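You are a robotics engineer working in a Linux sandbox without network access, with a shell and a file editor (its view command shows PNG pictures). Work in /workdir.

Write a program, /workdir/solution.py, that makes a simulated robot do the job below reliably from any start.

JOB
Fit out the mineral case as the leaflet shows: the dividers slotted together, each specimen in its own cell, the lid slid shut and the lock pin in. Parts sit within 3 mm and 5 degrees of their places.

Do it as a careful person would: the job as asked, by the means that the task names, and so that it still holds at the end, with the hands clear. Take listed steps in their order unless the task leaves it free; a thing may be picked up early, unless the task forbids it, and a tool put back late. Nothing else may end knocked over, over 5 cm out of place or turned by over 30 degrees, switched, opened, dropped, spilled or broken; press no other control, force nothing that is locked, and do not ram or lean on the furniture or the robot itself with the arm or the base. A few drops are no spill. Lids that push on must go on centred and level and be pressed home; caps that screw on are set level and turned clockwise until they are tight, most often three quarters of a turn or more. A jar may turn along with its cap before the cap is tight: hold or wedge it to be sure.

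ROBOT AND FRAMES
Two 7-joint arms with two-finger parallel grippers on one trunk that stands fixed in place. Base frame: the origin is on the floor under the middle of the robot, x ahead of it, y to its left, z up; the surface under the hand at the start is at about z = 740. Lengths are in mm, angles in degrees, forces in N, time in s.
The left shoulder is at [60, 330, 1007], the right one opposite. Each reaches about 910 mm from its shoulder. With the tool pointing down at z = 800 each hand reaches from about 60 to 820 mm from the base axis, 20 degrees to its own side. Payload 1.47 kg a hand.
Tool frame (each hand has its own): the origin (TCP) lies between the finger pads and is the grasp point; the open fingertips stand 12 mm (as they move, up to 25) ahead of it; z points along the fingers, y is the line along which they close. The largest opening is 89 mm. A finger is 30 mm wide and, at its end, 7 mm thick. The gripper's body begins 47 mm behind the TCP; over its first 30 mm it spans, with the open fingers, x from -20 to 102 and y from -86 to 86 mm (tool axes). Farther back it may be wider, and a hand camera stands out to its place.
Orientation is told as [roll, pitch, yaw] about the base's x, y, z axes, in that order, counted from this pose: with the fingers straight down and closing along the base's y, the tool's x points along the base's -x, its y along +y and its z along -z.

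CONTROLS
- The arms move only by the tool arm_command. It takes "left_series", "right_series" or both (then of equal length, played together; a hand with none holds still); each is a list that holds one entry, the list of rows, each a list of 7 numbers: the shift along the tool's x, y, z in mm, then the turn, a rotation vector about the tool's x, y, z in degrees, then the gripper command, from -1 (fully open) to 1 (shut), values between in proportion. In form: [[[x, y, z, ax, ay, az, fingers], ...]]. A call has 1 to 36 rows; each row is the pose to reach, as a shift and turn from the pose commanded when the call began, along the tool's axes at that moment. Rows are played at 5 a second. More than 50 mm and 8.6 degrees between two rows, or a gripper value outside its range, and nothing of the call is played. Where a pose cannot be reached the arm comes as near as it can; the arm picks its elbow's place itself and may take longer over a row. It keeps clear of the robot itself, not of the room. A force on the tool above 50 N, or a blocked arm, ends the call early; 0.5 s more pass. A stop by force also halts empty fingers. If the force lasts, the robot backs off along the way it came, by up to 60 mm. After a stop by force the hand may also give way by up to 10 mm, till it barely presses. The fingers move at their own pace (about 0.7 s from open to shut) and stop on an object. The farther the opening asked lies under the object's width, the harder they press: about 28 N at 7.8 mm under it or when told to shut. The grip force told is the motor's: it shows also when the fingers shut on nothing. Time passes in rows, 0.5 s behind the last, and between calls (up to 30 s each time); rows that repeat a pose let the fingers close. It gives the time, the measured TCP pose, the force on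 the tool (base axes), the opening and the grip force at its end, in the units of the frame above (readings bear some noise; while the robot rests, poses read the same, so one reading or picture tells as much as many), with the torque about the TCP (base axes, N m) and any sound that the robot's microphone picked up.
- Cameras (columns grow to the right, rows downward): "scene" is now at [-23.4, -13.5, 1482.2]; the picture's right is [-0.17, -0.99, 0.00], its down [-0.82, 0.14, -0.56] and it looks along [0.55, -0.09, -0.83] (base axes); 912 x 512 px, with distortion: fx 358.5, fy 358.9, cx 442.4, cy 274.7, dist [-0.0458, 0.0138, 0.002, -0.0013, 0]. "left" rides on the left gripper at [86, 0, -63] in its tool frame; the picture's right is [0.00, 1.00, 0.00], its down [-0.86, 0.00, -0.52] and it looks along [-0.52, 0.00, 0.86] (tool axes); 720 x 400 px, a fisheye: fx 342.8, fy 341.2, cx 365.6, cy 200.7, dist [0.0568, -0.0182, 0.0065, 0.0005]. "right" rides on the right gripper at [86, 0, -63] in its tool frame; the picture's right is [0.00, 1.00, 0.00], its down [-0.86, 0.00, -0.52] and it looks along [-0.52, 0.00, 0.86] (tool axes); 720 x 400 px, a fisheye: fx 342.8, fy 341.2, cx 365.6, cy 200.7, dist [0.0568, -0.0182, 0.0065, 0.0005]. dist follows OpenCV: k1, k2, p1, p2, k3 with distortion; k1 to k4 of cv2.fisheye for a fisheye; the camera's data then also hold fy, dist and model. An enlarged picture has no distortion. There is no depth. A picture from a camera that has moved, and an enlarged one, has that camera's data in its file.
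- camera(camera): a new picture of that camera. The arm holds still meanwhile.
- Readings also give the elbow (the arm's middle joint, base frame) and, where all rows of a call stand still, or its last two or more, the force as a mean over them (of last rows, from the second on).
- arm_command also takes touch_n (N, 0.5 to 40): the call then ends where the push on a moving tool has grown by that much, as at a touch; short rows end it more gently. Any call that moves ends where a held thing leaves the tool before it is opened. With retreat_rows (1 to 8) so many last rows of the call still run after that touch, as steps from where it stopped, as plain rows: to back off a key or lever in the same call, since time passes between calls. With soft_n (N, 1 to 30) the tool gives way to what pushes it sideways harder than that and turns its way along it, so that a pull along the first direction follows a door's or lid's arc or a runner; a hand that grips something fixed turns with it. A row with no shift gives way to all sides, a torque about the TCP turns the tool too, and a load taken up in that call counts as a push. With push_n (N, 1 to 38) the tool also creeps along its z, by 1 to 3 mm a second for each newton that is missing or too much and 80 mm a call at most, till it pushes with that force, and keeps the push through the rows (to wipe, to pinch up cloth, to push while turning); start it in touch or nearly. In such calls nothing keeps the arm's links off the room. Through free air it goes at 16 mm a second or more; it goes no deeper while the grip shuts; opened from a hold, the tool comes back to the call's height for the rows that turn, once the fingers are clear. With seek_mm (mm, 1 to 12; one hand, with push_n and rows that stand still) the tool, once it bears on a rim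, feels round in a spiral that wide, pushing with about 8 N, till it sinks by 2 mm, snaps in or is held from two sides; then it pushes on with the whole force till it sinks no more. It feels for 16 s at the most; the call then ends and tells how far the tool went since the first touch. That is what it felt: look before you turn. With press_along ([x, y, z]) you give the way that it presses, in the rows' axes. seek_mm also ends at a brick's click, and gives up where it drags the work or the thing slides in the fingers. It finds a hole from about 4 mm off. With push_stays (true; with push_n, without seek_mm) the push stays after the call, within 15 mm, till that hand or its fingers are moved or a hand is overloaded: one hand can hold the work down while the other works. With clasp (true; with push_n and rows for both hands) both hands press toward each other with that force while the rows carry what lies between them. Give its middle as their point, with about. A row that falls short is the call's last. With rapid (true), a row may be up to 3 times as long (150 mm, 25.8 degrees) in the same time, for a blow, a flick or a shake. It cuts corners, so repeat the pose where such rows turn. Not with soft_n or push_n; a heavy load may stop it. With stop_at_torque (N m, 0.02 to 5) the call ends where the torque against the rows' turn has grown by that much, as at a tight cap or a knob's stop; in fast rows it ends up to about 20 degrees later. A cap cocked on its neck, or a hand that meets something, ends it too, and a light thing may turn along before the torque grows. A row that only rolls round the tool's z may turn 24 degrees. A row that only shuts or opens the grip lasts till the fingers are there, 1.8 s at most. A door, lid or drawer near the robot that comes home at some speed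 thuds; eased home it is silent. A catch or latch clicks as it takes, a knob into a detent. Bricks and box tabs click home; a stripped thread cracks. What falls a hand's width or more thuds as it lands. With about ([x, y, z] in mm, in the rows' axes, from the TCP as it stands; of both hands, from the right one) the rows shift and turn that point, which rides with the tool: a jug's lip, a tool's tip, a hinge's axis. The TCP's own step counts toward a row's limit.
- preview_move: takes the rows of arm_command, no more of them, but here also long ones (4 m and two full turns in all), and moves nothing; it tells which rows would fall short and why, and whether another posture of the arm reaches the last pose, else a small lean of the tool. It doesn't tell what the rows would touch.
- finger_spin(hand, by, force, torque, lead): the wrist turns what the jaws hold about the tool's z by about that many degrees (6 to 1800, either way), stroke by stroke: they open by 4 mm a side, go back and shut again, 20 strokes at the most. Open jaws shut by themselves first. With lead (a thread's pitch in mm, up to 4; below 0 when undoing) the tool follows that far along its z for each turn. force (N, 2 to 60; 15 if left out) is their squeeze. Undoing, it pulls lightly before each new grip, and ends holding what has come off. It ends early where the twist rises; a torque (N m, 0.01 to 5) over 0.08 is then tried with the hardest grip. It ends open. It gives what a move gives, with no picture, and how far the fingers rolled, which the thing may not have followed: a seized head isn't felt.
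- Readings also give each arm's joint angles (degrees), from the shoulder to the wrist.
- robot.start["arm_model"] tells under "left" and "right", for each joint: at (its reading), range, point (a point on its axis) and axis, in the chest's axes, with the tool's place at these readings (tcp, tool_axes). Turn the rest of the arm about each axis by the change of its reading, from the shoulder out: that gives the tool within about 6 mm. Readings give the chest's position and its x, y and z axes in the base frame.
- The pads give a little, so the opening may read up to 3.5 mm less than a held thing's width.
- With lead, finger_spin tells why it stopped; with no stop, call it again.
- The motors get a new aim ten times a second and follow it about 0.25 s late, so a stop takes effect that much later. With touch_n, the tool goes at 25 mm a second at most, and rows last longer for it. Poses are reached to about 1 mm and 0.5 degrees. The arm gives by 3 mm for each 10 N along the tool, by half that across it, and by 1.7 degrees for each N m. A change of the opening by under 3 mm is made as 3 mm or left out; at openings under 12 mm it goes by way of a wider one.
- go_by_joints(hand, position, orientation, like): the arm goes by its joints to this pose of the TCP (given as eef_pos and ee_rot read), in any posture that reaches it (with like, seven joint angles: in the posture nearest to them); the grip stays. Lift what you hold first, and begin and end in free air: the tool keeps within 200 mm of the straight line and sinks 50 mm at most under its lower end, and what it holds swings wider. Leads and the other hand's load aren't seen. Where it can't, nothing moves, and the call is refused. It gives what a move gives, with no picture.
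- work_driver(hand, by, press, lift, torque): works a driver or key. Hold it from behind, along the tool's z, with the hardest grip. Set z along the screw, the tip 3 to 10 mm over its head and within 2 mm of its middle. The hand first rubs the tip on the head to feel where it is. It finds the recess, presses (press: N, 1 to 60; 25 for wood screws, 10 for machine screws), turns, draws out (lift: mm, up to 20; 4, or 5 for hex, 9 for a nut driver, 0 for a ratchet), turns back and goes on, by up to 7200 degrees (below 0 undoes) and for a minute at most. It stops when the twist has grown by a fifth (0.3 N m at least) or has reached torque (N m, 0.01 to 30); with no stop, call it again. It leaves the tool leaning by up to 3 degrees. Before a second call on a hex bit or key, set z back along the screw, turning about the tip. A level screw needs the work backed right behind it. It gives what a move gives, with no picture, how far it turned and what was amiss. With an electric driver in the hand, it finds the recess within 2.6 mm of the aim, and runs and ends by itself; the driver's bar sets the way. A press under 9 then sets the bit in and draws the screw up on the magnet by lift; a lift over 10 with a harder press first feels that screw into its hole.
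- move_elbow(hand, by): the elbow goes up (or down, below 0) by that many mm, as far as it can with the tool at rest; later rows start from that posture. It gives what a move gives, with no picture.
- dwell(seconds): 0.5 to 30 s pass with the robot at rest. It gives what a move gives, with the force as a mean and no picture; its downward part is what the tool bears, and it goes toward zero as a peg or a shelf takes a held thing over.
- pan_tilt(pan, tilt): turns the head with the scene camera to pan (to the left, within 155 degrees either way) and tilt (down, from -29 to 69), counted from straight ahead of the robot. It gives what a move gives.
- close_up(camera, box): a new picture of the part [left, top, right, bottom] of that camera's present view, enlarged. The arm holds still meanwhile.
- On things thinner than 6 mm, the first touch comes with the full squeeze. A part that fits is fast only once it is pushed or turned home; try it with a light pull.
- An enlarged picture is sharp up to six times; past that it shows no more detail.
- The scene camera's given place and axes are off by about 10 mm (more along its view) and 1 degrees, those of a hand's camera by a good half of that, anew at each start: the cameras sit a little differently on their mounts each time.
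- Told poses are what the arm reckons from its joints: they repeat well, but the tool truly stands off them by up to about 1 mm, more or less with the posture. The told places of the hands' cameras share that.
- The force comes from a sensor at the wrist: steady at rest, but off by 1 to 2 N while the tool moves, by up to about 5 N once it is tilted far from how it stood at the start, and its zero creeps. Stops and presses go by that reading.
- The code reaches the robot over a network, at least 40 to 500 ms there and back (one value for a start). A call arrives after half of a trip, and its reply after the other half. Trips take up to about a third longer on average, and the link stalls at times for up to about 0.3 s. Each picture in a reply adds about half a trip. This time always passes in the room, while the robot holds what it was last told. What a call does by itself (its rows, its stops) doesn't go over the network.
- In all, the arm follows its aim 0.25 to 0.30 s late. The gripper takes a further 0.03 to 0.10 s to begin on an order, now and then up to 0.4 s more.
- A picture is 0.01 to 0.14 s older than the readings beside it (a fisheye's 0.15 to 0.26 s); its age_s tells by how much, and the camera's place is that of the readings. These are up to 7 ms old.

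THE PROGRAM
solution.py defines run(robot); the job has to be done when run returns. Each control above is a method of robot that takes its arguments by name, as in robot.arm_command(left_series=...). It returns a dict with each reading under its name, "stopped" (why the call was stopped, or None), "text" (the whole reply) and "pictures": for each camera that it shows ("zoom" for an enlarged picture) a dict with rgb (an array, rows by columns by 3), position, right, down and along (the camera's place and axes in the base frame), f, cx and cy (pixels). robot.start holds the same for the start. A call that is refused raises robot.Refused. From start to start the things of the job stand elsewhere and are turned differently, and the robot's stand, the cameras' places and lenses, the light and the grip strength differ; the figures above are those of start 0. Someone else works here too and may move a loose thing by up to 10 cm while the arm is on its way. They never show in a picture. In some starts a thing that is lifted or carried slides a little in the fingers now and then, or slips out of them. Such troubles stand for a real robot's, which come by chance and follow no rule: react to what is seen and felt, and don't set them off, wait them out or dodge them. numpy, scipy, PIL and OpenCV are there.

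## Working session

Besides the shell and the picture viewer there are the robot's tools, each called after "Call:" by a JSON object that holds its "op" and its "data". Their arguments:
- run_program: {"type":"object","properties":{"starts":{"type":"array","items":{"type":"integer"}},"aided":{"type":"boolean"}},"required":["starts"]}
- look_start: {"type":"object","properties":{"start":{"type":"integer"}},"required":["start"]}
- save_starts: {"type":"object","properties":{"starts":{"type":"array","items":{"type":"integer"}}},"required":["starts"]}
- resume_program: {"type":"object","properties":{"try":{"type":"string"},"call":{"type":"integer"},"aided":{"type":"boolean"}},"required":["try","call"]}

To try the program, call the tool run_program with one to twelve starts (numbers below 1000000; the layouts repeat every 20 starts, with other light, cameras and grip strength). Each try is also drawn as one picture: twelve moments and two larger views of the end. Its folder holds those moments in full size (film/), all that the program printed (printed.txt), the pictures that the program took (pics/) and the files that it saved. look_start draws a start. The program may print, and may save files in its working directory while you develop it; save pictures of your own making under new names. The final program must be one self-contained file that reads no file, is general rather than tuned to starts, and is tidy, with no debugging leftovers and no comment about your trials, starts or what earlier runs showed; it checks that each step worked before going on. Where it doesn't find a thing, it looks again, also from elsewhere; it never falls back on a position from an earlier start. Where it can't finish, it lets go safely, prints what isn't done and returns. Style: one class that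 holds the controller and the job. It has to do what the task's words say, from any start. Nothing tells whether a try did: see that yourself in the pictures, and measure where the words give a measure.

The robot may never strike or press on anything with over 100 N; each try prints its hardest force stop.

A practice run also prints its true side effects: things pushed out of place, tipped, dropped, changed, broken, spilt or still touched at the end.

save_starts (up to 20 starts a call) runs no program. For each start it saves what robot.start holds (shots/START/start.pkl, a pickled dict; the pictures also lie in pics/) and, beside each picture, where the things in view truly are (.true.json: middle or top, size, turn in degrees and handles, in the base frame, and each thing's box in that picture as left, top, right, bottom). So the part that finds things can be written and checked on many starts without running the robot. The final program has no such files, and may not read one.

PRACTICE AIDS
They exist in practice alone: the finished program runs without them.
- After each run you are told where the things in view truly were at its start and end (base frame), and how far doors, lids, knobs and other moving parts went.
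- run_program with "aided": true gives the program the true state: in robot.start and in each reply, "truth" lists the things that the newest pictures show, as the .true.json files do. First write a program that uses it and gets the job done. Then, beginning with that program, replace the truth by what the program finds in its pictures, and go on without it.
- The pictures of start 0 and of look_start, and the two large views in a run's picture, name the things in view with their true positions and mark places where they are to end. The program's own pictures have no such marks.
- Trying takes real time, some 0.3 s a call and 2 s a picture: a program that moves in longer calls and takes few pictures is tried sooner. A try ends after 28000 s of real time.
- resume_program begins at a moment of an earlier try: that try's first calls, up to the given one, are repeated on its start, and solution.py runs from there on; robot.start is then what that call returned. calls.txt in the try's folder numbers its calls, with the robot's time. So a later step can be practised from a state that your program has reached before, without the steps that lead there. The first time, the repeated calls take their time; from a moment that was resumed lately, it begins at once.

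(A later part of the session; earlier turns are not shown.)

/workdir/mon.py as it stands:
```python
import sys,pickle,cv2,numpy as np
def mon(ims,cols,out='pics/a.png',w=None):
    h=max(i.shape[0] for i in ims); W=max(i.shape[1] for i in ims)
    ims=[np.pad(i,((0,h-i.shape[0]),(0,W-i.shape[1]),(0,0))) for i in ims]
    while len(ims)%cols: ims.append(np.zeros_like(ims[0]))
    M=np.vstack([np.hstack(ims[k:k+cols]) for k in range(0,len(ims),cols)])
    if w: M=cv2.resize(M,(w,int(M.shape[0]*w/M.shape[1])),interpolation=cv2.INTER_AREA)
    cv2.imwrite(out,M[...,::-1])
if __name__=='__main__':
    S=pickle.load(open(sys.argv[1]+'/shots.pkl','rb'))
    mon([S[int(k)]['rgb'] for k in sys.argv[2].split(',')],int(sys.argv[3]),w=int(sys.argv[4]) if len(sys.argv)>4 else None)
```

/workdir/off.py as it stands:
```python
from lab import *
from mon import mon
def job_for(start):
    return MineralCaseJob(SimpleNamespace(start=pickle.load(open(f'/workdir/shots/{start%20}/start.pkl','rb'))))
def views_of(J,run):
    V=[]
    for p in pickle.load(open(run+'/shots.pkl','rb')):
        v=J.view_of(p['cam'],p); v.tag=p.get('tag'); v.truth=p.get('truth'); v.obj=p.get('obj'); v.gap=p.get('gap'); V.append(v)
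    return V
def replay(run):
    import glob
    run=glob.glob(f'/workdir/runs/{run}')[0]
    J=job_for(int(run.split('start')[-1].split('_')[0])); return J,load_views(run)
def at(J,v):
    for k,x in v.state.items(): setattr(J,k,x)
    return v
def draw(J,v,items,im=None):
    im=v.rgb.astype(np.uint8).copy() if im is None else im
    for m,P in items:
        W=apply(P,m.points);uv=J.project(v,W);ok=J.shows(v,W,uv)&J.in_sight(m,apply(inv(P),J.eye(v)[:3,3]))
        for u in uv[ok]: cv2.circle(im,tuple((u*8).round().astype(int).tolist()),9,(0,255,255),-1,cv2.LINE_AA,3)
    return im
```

```bash
cd /workdir && grep -vE "close_up|camera" runs/015*/log.txt | cut -c1-215; python3 - <<'EOF'
from off import *
J,V=replay('015_start5');ims=[v.rgb.astype(np.uint8) for v in V.values()][-6:]
mon([cv2.resize(i,(int(i.shape[1]*400/i.shape[0]),400)) for i in ims],3,w=1700)
EOF
```

```text
#2 t258.4 arm_command {'right_series': 12} -> [494.1, -247.8, 931.8] [-0.1, 0.1, 89.8] F[0.0, -0.1, -0.2] T[0.03, 0.01, -0.01] gap 36.3 gf 0.0 q[2, -3, 9, 126, 0, 56, 101]  
   lid (493.1 -151.3 779.4 | yaw -89.86 tilt 0.0) 0.875
#4 t262.9 arm_command {'right_series': 9} -> [303.0, -567.4, 843.8] [0.0, 0.0, 84.0] F[0.3, 0.0, 0.0] T[0.0, 0.04, 0.0] gap 32.5 gf 0.1 q[-22, -14, -22, 153, -8, 40, 58]  
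   pin (303.0 -567.9 747.0 | yaw -95.89 tilt 0.0) 0.8629032258064516
#6 t265.0 arm_command {'right_series': 2} -> [302.4, -560.1, 787.5] [0.1, -0.1, 84.1] F[0.0, 0.1, -0.1] T[-0.02, 0.01, 0.0] gap 32.5 gf 0.0 q[-21, -4, -24, 157, -4, 28, 55]  
#7 t268.0 arm_command {'right_series': 6, 'touch_n': 4} -> [302.7, -560.7, 767.6] [0.0, 0.0, 84.0] F[0.0, 0.0, 0.0] T[-0.01, 0.02, -0.01] gap 32.5 gf 0.2 q[-20, 0, -23, 157, 0, 23, 52]  
   1.1368683772161603e-13
#8 t270.0 arm_command {'right_series': 3} -> [302.7, -560.7, 767.6] [0.0, 0.0, 84.0] F[0.1, 0.0, -0.1] T[0.0, 0.02, -0.01] gap 13.9 gf 27.9 q[-20, 0, -23, 157, 0, 23, 52]  
   13.9
#9 t274.5 arm_command {'right_series': 18} -> [582.2, -450.2, 776.4] [0.0, 0.4, 179.9] F[-0.1, 0.1, -0.6] T[-0.01, 0.0, 0.0] gap 13.9 gf 28.2 q[-8, 28, -6, 113, 5, 38, -16]  
#10 t276.1 arm_command {'right_series': 3, 'touch_n': 3} -> [581.5, -449.9, 767.6] [0.0, 0.4, 179.9] F[0.3, -0.3, 0.8] T[0.02, 0.0, -0.01] gap 13.9 gf 27.9 q[-8, 29, -6, 114, 5, 37, -16]  
#11 t277.9 arm_command {'right_series': 3} -> [582.0, -449.9, 767.2] [-0.1, 0.2, 179.9] F[0.1, -0.1, -0.1] T[0.01, 0.02, -0.01] gap 31.6 gf 0.0 q[-8, 29, -6, 113, 5, 38, -16]  
#12 t279.9 arm_command {'right_series': 5} -> [588.4, -450.3, 846.1] [-0.1, 0.1, 179.9] F[0.0, 0.0, -0.1] T[0.0, 0.01, 0.0] gap 31.6 gf 0.1 q[-7, 22, -6, 110, 3, 49, -15]  
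   pin (588.0 -450.5 747.0 | yaw -0.24 tilt 0.0) 0.8790322580645161
#14 t284.1 arm_command {'right_series': 8} -> [574.0, -449.7, 824.3] [-0.2, 50.0, 179.6] F[-0.1, -0.2, 0.1] T[0.03, -0.01, -0.01] gap 31.6 gf 0.1 q[-81, 57, 75, 144, 34, -44, -79]  
#15 t285.4 arm_command {'right_series': 2} -> [574.0, -449.3, 775.9] [-0.2, 50.1, 179.7] F[0.1, -0.5, 0.0] T[0.05, -0.01, 0.02] gap 31.6 gf 0.0 q[-78, 66, 68, 142, 26, -49, -79]  
#16 t286.9 dwell {'seconds': 0.6} -> [574.0, -450.2, 776.3] [-0.2, 50.0, 179.6] F[0.3, -0.1, 0.3] T[0.0, 0.04, -0.03] gap 31.6 gf 0.0 q[-78, 66, 68, 142, 26, -49, -79]  
   pin leaning (588.8 -450.5 747.0 | yaw -0.25 tilt 0.0) 0.9838709677419355
#18 t290.0 arm_command {'right_series': 10, 'touch_n': 3} -> [573.4, -450.7, 767.5] [-0.2, 50.0, 179.6] F[0.0, -0.2, 0.8] T[-0.02, 0.04, -0.05] gap 31.6 gf 0.2 q[-77, 67, 67, 142, 24, -49, -79] stopped in row 7 (rig
   touch [-0.37 -0.18  2.68  0.13 -0.   -0.  ]
#19 t291.9 arm_command {'right_series': 1} -> [573.5, -451.8, 768.4] [-0.2, 50.0, 179.6] F[0.3, 0.0, 0.0] T[0.0, 0.02, -0.05] gap 31.6 gf 0.1 q[-77, 67, 67, 142, 24, -49, -79]  
#20 t293.9 arm_command {'right_series': 3} -> [573.5, -451.7, 768.4] [-0.2, 50.0, 179.6] F[0.4, -0.2, 0.4] T[0.0, 0.05, -0.03] gap 13.6 gf 27.4 q[-77, 67, 67, 142, 24, -49, -79]  
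   13.6
   pin gripped (588.9 -451.5 747.0 | yaw 0.67 tilt 0.0) 0.9777777777777777
   held [  -6.91    0.92   25.54 -162.96    1.29  -75.82]
#22 t297.0 arm_command {'right_series': 7} -> [572.8, -450.7, 868.4] [-0.2, 50.0, 179.7] F[0.3, 0.1, -0.1] T[-0.01, 0.04, -0.04] gap 13.6 gf 27.8 q[-86, 47, 82, 145, 41, -37, -76]  
#23 t299.7 arm_command {'right_series': 8} -> [572.8, -451.9, 869.1] [0.3, 0.4, 179.9] F[0.4, 0.1, 0.0] T[-0.01, 0.06, -0.01] gap 13.6 gf 27.9 q[-20, 17, 8, 112, -3, 50, -11]  
   goal (492.3 -244.0 812.5 | yaw -89.97 tilt 40.1) [ 0.01  0.76 -0.64] [ 0.01 -0.64 -0.76]
#24 t303.2 arm_command {'right_series': 13} -> [493.4, -287.6, 882.1] [-0.2, 0.2, 90.0] F[0.0, -0.3, -0.1] T[0.04, 0.02, -0.01] gap 13.6 gf 27.8 q[-4, 0, 10, 132, 0, 48, 96]  
#25 t305.4 arm_command {'right_series': 6} -> [494.1, -288.0, 882.3] [0.8, -40.2, 89.6] F[-0.1, -0.2, 0.1] T[-0.01, -0.01, -0.02] gap 13.6 gf 27.2 q[-14, 7, 2, 128, 44, 64, 51]  
#26 t306.8 arm_command {'right_series': 2} -> [494.2, -288.0, 844.5] [0.8, -40.0, 89.5] F[0.2, 0.0, 0.0] T[-0.02, 0.04, 0.01] gap 13.6 gf 27.6 q[-14, 12, 2, 129, 46, 59, 47]  
#27 t308.3 dwell {'seconds': 0.6} -> [494.3, -287.9, 844.6] [0.9, -40.0, 89.5] F[0.1, -0.1, 0.0] T[-0.02, 0.03, 0.0] gap 13.6 gf 28.2 q[-14, 12, 2, 129, 46, 59, 47]  
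   in hand [0.34 0.05 0.   0.   0.   0.04] 1.0
   lid [-1.65  0.    0.93  0.    0.   -0.31] 0.7572463768115942
#31 t313.0 arm_command {'right_series': 9, 'touch_n': 4} -> [494.2, -288.0, 827.7] [0.9, -40.0, 89.5] F[0.1, 0.2, 0.0] T[-0.05, 0.01, 0.01] gap 13.6 gf 28.3 q[-14, 14, 3, 129, 47, 58, 46]  
   in [-15.  -0.   0.  -0.  -0.   0.]
```

View /workdir/pics/a.png

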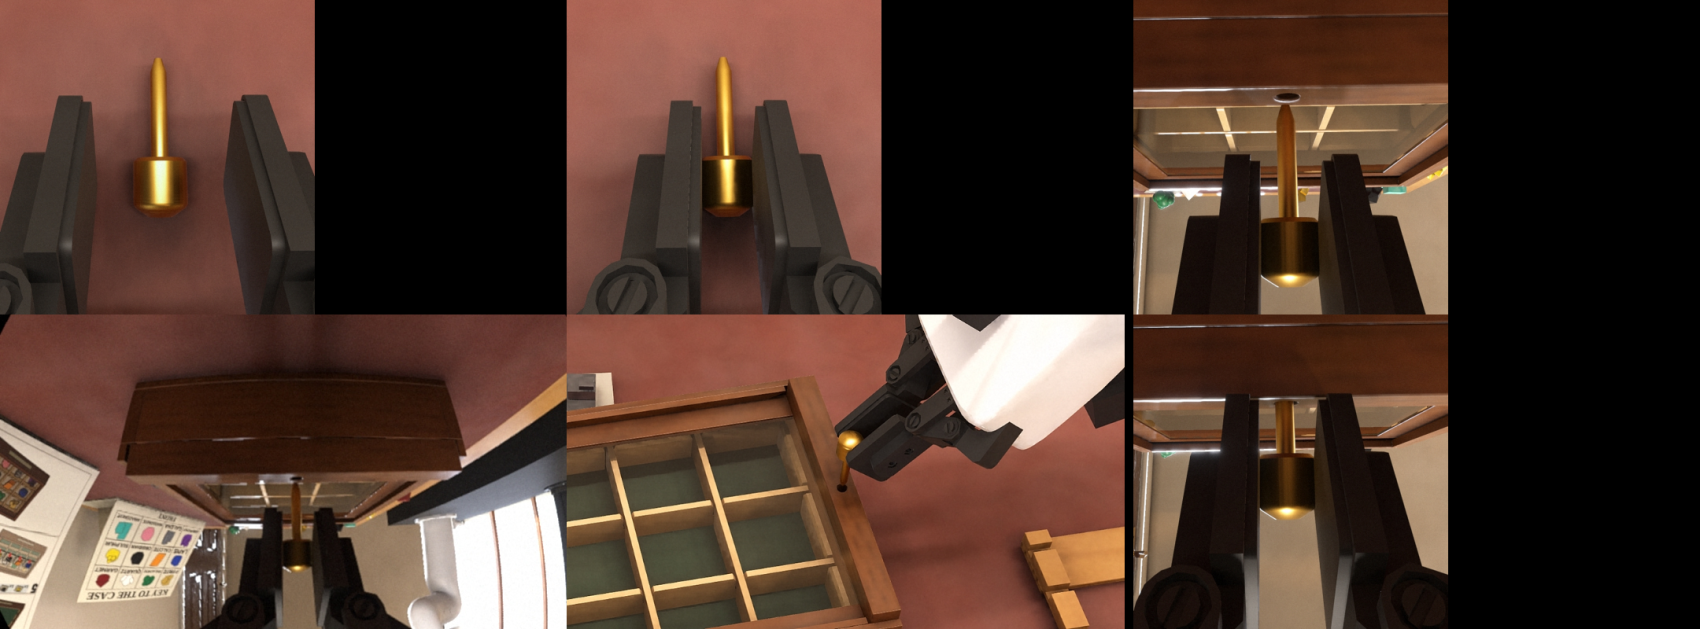

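```bash
cd /workdir; ls; ls src; cat build.sh; wc -l src/*.py *.py
```

```text
__pycache__
ba.py
build.sh
dev.py
e1.py
e2.py
e3.py
e4.py
e5.py
e6.py
e7.py
e8.py
f2.py
f3.py
fit.py
lab.py
lay.py
main.py
mon.py
off.py
pics
runs
shots
solution.py
src
start0
t1.py
t2.py
t3.py
t4.py
xs.py
00_head.py
10_init.py
20_motion.py
30_camera.py
40_models.py
50_fit.py
#!/bin/bash
cd /workdir; cat src/[0-9]*.py > main.py; python3 -c "import main"
   91 src/00_head.py
   16 src/10_init.py
  101 src/20_motion.py
   99 src/30_camera.py
   96 src/40_models.py
  152 src/50_fit.py
   32 ba.py
   91 dev.py
   35 e1.py
   30 e2.py
   33 e3.py
   18 e4.py
   17 e5.py
   16 e6.py
   13 e7.py
   30 e8.py
   15 f2.py
   23 f3.py
   78 fit.py
   43 lab.py
   17 lay.py
  555 main.py
   11 mon.py
   22 off.py
    2 solution.py
   14 t1.py
   24 t2.py
   12 t3.py
   10 t4.py
   27 xs.py
 1723 total
```

```bash
cd /workdir; cat src/00_head.py src/10_init.py src/20_motion.py src/30_camera.py
```

```text
"""Fits out the mineral case: dividers, twelve specimens, sliding lid and lock pin.

Every part is found by fitting a model of its edges to the pictures. The hand cameras are
calibrated on the case, each part is looked at just before it is gripped and again in the
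fingers, and each step is checked by touch or sight before the next one begins.

Poses are 4 x 4 matrices in mm, angles are in degrees. A part's frame has its origin on its
underside. The case's x points to the low wall that the lid enters over, its y to the back.
"""
from types import SimpleNamespace

import cv2
import numpy as np
from numpy.linalg import inv, norm
from scipy import fft, ndimage
from scipy.optimize import linear_sum_assignment
from scipy.spatial.transform import Rotation


def rot(axis, angle):
    matrix = np.eye(4)
    matrix[:3, :3] = Rotation.from_euler(axis, angle, degrees=True).as_matrix()
    return matrix


def shift(x, y, z):
    matrix = np.eye(4)
    matrix[:3, 3] = x, y, z
    return matrix


def nudge(step):
    """The pose for a shift and a rotation vector."""
    matrix = shift(*step[:3])
    matrix[:3, :3] = Rotation.from_rotvec(step[3:6], degrees=True).as_matrix()
    return matrix


def step_of(pose):
    return np.r_[pose[:3, 3], Rotation.from_matrix(pose[:3, :3]).as_rotvec(degrees=True)]


def apply(pose, points):
    return np.asarray(points, float) @ pose[:3, :3].T + pose[:3, 3]


def wrap(angle):
    return (angle + 180.0) % 360.0 - 180.0


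def yaw_of(pose):
    return np.degrees(np.arctan2(-pose[0, 1], pose[1, 1]))


def tilt_of(pose):
    return np.degrees(np.arccos(np.clip(abs(pose[2, 2]), 0.0, 1.0)))


def flat(x, y, z, yaw):
    return shift(x, y, z) @ rot("z", yaw)


def tool_at(x, y, z, yaw, lean=0.0):
    """The tool pointing down; a positive lean raises the camera's side."""
    return flat(x, y, z, yaw) @ rot("y", 180.0 + lean)


TABLE = 740.0
SHOULDER = {"left": np.array([60.0, 330.0, 1007.0]), "right": np.array([60.0, -330.0, 1007.0])}
CAMERA_MOUNT = shift(86.0, 0.0, -63.0) @ rot("xyz", [-31.1, 0.0, 90.0])
FULL_GAP = 88.8
FINGERTIP = ([0.0, 6.5, 22.0, 44.0, 66.0, 89.0], [24.1, 24.8, 25.2, 23.6, 19.7, 13.0])

FLOOR, LEDGE, RIM = 7.0, 41.0, 51.0
PITCH, GRID_X = 54.0, -3.5
HOLE_X, HANDLE_TOP = 114.5, 18.0
DIVIDER_LENGTH = {"long": 218.0, "short": 164.0}
DIVIDER_HEIGHT = 20.0
DIVIDER_SEATS = [("long", flat(GRID_X, y * PITCH, FLOOR, 0.0)) for y in (0.5, -0.5)] + [
    ("short", flat(GRID_X + x * PITCH, 0.0, FLOOR, 90.0)) for x in (-1, 0, 1)]
KEY = [["pyrite", "malachite", "quartz", "garnet"],
       ["lapis", "calcite", "obsidian", "sulphur"],
       ["amethyst", "galena", "rhodonite", "amazonite"]]
CELLS = {name: shift(GRID_X + (column - 1.5) * PITCH, (1 - row) * PITCH, FLOOR)
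         for row, names in enumerate(KEY) for column, name in enumerate(names)}

# How far a fit may move a pose: shifts along and turns about the part's own axes.
ON_TABLE = (10.0, 10.0, 0.0, 0.0, 0.0, 10.0)
FREE = (10.0, 10.0, 10.0, 10.0, 10.0, 10.0)


class MineralCaseJob:
    """The controller of both arms and the job that it does with them."""

    def __init__(self, robot):
        self.robot = robot
        self.reading = robot.start
        self.aim = {hand: self.told_pose(hand) for hand in SHOULDER}
        self.grip = {hand: self.gap(hand) for hand in SHOULDER}
        self.lens = dict(robot.start["pictures"])
        self.correction = {camera: np.zeros(7) for camera in ("scene", "left", "right")}
        self.models = {"lid": self.lid_model(), "specimen": self.specimen_model(), "pin": self.pin_model(),
                       "long": self.divider_model("long"), "short": self.divider_model("short")}
        self.case = None
        self.seated = []
        self.filled = []

    # ---------------------------------------------------------------- motion

    def told_pose(self, hand):
        return (shift(*self.reading[f"{hand}_eef_pos"]) @ rot("xyz", self.reading[f"{hand}_ee_rot"])
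                @ rot("y", 180.0))

    def gap(self, hand):
        return self.reading[f"{hand}_finger_gap"]

    def force(self, hand):
        return np.array(self.reading.get(f"{hand}_mean force", self.reading[f"{hand}_force"]))

    @staticmethod
    def fingertip(gap):
        """How far the fingertips stand ahead of the TCP at this opening."""
        return float(np.interp(gap, *FINGERTIP))

    def play(self, hand, poses, gap=None, **options):
        """Sends the poses as rows. Tells whether all of them were reached."""
        if gap is not None:
            self.grip[hand] = gap
        fingers = float(np.clip(1.0 - 2.0 * self.grip[hand] / FULL_GAP, -1.0, 1.0))
        for first in range(0, len(poses), 36):
            batch = poses[first:first + 36]
            origin = inv(self.aim[hand])
            rows = [[*map(float, step_of(origin @ pose)), fingers] for pose in batch]
            self.reading = self.robot.arm_command(**{f"{hand}_series": [rows]}, **options)
            miss = step_of(inv(batch[-1]) @ self.told_pose(hand))
            short = bool(self.reading["stopped"]) or "out of reach" in self.reading["text"]
            adrift = norm(miss[:3]) > 8.0 or norm(miss[3:]) > 4.0
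            self.aim[hand] = self.told_pose(hand) if short or adrift or "push_n" in options else batch[-1]
            if short or (adrift and "push_n" not in options):
                return False
        return True

    @staticmethod
    def between(start, end, stride, turn=7.0):
        """Evenly spaced poses on the straight way from one pose to another."""
        way = step_of(inv(start) @ end)
        count = int(np.ceil(max(norm(way[:3]) / stride, norm(way[3:]) / turn, 1.0)))
        return [start @ nudge(way * k / count) for k in range(1, count + 1)]

    def move(self, hand, *goals, stride=30.0, turn=7.0, gap=None, **options):
        """Goes through the goals on straight lines."""
        poses = [self.aim[hand]]
        for goal in goals:
            poses += self.between(poses[-1], goal, stride, turn)
        return self.play(hand, poses[1:], gap, **options)

    def set_gap(self, hand, gap):
        self.play(hand, [self.aim[hand]] * 3, gap)
        return self.gap(hand)

    def rest(self, seconds=0.5):
        self.reading = self.robot.dwell(seconds=seconds)

    @staticmethod
    def bearing(hand, pose):
        offset = pose[:2, 3] - SHOULDER[hand][:2]
        return np.degrees(np.arctan2(offset[1], offset[0]))

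    def roll(self, hand, pose):
        """The last joint's angle with the elbow up; it cannot pass through 180."""
        return wrap(180.0 - yaw_of(pose) + self.bearing(hand, pose))

    def sweep(self, hand, start, end, stride):
        """Like between, but the tool turns the way round that the last joint allows."""
        turn = (self.bearing(hand, end) - self.roll(hand, end)
                - self.bearing(hand, start) + self.roll(hand, start))
        unturned = rot("z", -turn)[:3, :3] @ end[:3, :3]
        lean = Rotation.from_matrix(unturned @ start[:3, :3].T).as_rotvec(degrees=True)
        way = end[:3, 3] - start[:3, 3]
        count = int(np.ceil(max(norm(way) / stride, (abs(turn) + norm(lean)) / 8.0, 1.0)))
        poses = []
        for part in np.arange(1, count + 1) / count:
            pose = rot("z", turn * part) @ nudge(np.r_[0, 0, 0, lean * part]) @ start
            pose[:3, 3] = start[:3, 3] + way * part
            poses.append(pose)
        return poses

    def go_by_joints(self, hand, pose, like):
        angles = Rotation.from_matrix((pose @ rot("y", 180.0))[:3, :3]).as_euler("xyz", degrees=True)
        self.reading = self.robot.go_by_joints(hand=hand, position=pose[:3, 3].tolist(),
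                                               orientation=angles.tolist(), like=list(like))
        self.aim[hand] = self.told_pose(hand)

    def travel(self, hand, goal, height, gap=None, stride=45.0):
        """Goes up to that height of the TCP if it is lower, across, and down to the goal."""
        start = self.aim[hand]
        up, over = (shift(0, 0, max(0.0, height - pose[2, 3])) @ pose for pose in (start, goal))
        poses = self.between(start, up, 25.0) if up[2, 3] > start[2, 3] + 1.0 else []
        poses += self.sweep(hand, up, over, stride)
        if over[2, 3] > goal[2, 3] + 1.0:
            poses += self.between(over, goal, 25.0)
        return self.play(hand, poses, gap)

    def feel(self, hand, goal, force, stride=2.5):
        """Goes slowly toward the goal till it touches. Returns how far from it the tool stands."""
        self.move(hand, goal, stride=stride, touch_n=force)
        return norm(goal[:3, 3] - self.aim[hand][:3, 3])

    # ---------------------------------------------------------------- cameras

    def view_of(self, camera, picture):
        axes = np.array([picture["right"], picture["down"], picture["along"]], float).T
        told = shift(*picture["position"])
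        told[:3, :3] = Rotation.from_matrix(axes).as_matrix()
        rgb = np.asarray(picture["rgb"], np.float32)
        view = SimpleNamespace(
            camera=camera, told=told, rgb=rgb, tone=cv2.GaussianBlur(np.sqrt(rgb + 4.0), (0, 0), 0.9),
            focal=np.array([picture["f"], picture.get("fy", picture["f"])]),
            centre=np.array([picture["cx"], picture["cy"]]),
            model=picture.get("model"), dist=picture.get("dist"), tool=None, gap=None)
        if camera != "scene":
            view.tool, view.gap = told @ inv(CAMERA_MOUNT), self.gap(camera)
        return view

    def look(self, camera, points=None, margin=12.0):
        """A new picture; with points, a close-up that holds them."""
        if points is None:
            picture = self.robot.camera(camera=camera)["pictures"][camera]
        else:
            whole = self.view_of(camera, self.lens[camera])
            if camera != "scene":
                whole.told = self.aim[camera] @ CAMERA_MOUNT
            pixels = self.project(whole, points)
            size = np.array(whole.rgb.shape[1::-1], float) - 1.0
            low = np.clip(pixels.min(0) - margin, 0.0, size - 60.0)
            high = np.clip(pixels.max(0) + margin, low + 60.0, size)
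            picture = self.robot.close_up(camera=camera, box=[*map(float, low), *map(float, high)])
            picture = picture["pictures"]["zoom"]
        view = self.view_of(camera, picture)
        if camera != "scene" and norm(self.force(camera)) < 4.0:
            self.aim[camera] = view.tool
        return view

    def eye(self, view, correction=None):
        correction = self.correction[view.camera] if correction is None else correction
        return view.told @ nudge(correction)

    def project(self, view, points, correction=None):
        correction = self.correction[view.camera] if correction is None else correction
        x, y, z = np.moveaxis(apply(inv(self.eye(view, correction)), points), -1, 0)
        if view.model == "fisheye":
            radius = np.hypot(x, y) + 1e-9
            angle = np.arctan2(radius, z)
            scale = angle * np.polyval([*view.dist[::-1], 1.0], angle ** 2) / radius
            x, y = x * scale, y * scale
        else:
            z = np.maximum(z, 1e-3)
            x, y = x / z, y / z
            if view.model:
                k1, k2, p1, p2, k3 = view.dist
                r2 = x * x + y * y
                scale = np.polyval([k3, k2, k1, 1.0], r2)
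                x, y = (x * scale + 2 * p1 * x * y + p2 * (r2 + 2 * x * x),
                        y * scale + 2 * p2 * x * y + p1 * (r2 + 2 * y * y))
        return np.stack([x, y], -1) * view.focal * (1.0 + correction[6] / 100.0) + view.centre

    def sample(self, view, points, image=None):
        """The picture's values at a 2-d array of points, and which of them it shows."""
        pixels = self.project(view, points).astype(np.float32)
        image = view.rgb if image is None else image
        values = cv2.remap(image, pixels[..., 0], pixels[..., 1], cv2.INTER_LINEAR,
                           borderMode=cv2.BORDER_REPLICATE)
        return values, self.shows(view, points, pixels)

    def shows(self, view, points, pixels, border=3.0):
        size = np.array(view.rgb.shape[1::-1])
        shown = ((pixels > border) & (pixels < size - 1 - border)).all(-1)
        if view.tool is not None:
            to_tool = inv(view.tool)
            shown[shown] = ~self.hidden(apply(to_tool, points[shown]), apply(to_tool, self.eye(view)[:3, 3]),
                                        self.finger_boxes(view.gap), -1.0)
        return shown

    def finger_boxes(self, gap):
        tip, half = self.fingertip(gap), gap / 2.0
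        boxes = [(-20, 20, -55, 55, -120, -47)]
        for side in (-1, 1):
            boxes += [(-15, 15, side * half, side * (half + 12), tip - 42, tip),
                      (-15, 15, side * (half + 3), side * (half + 50), -60, tip - 42)]
        return boxes

    @staticmethod
    def hidden(points, eye, boxes, shrink=0.5):
        """Which points have one of the boxes between them and the eye."""
        blocked = np.zeros(len(points), bool)
        rate = 1.0 / (eye - points + 1e-9)
        for box in np.array(boxes, float).reshape(-1, 3, 2):
            first, second = (box.min(1) + shrink - points) * rate, (box.max(1) - shrink - points) * rate
            enter, leave = np.minimum(first, second).max(1), np.maximum(first, second).min(1)
            blocked |= (leave > np.maximum(enter, 0.0)) & (enter < 1.0)
        return blocked

    @staticmethod
    def lattice(pose, xs, ys, z=0.0):
        x, y = np.meshgrid(xs, ys)
        return apply(pose, np.stack([x, y, np.full_like(x, z, float)], -1))
```

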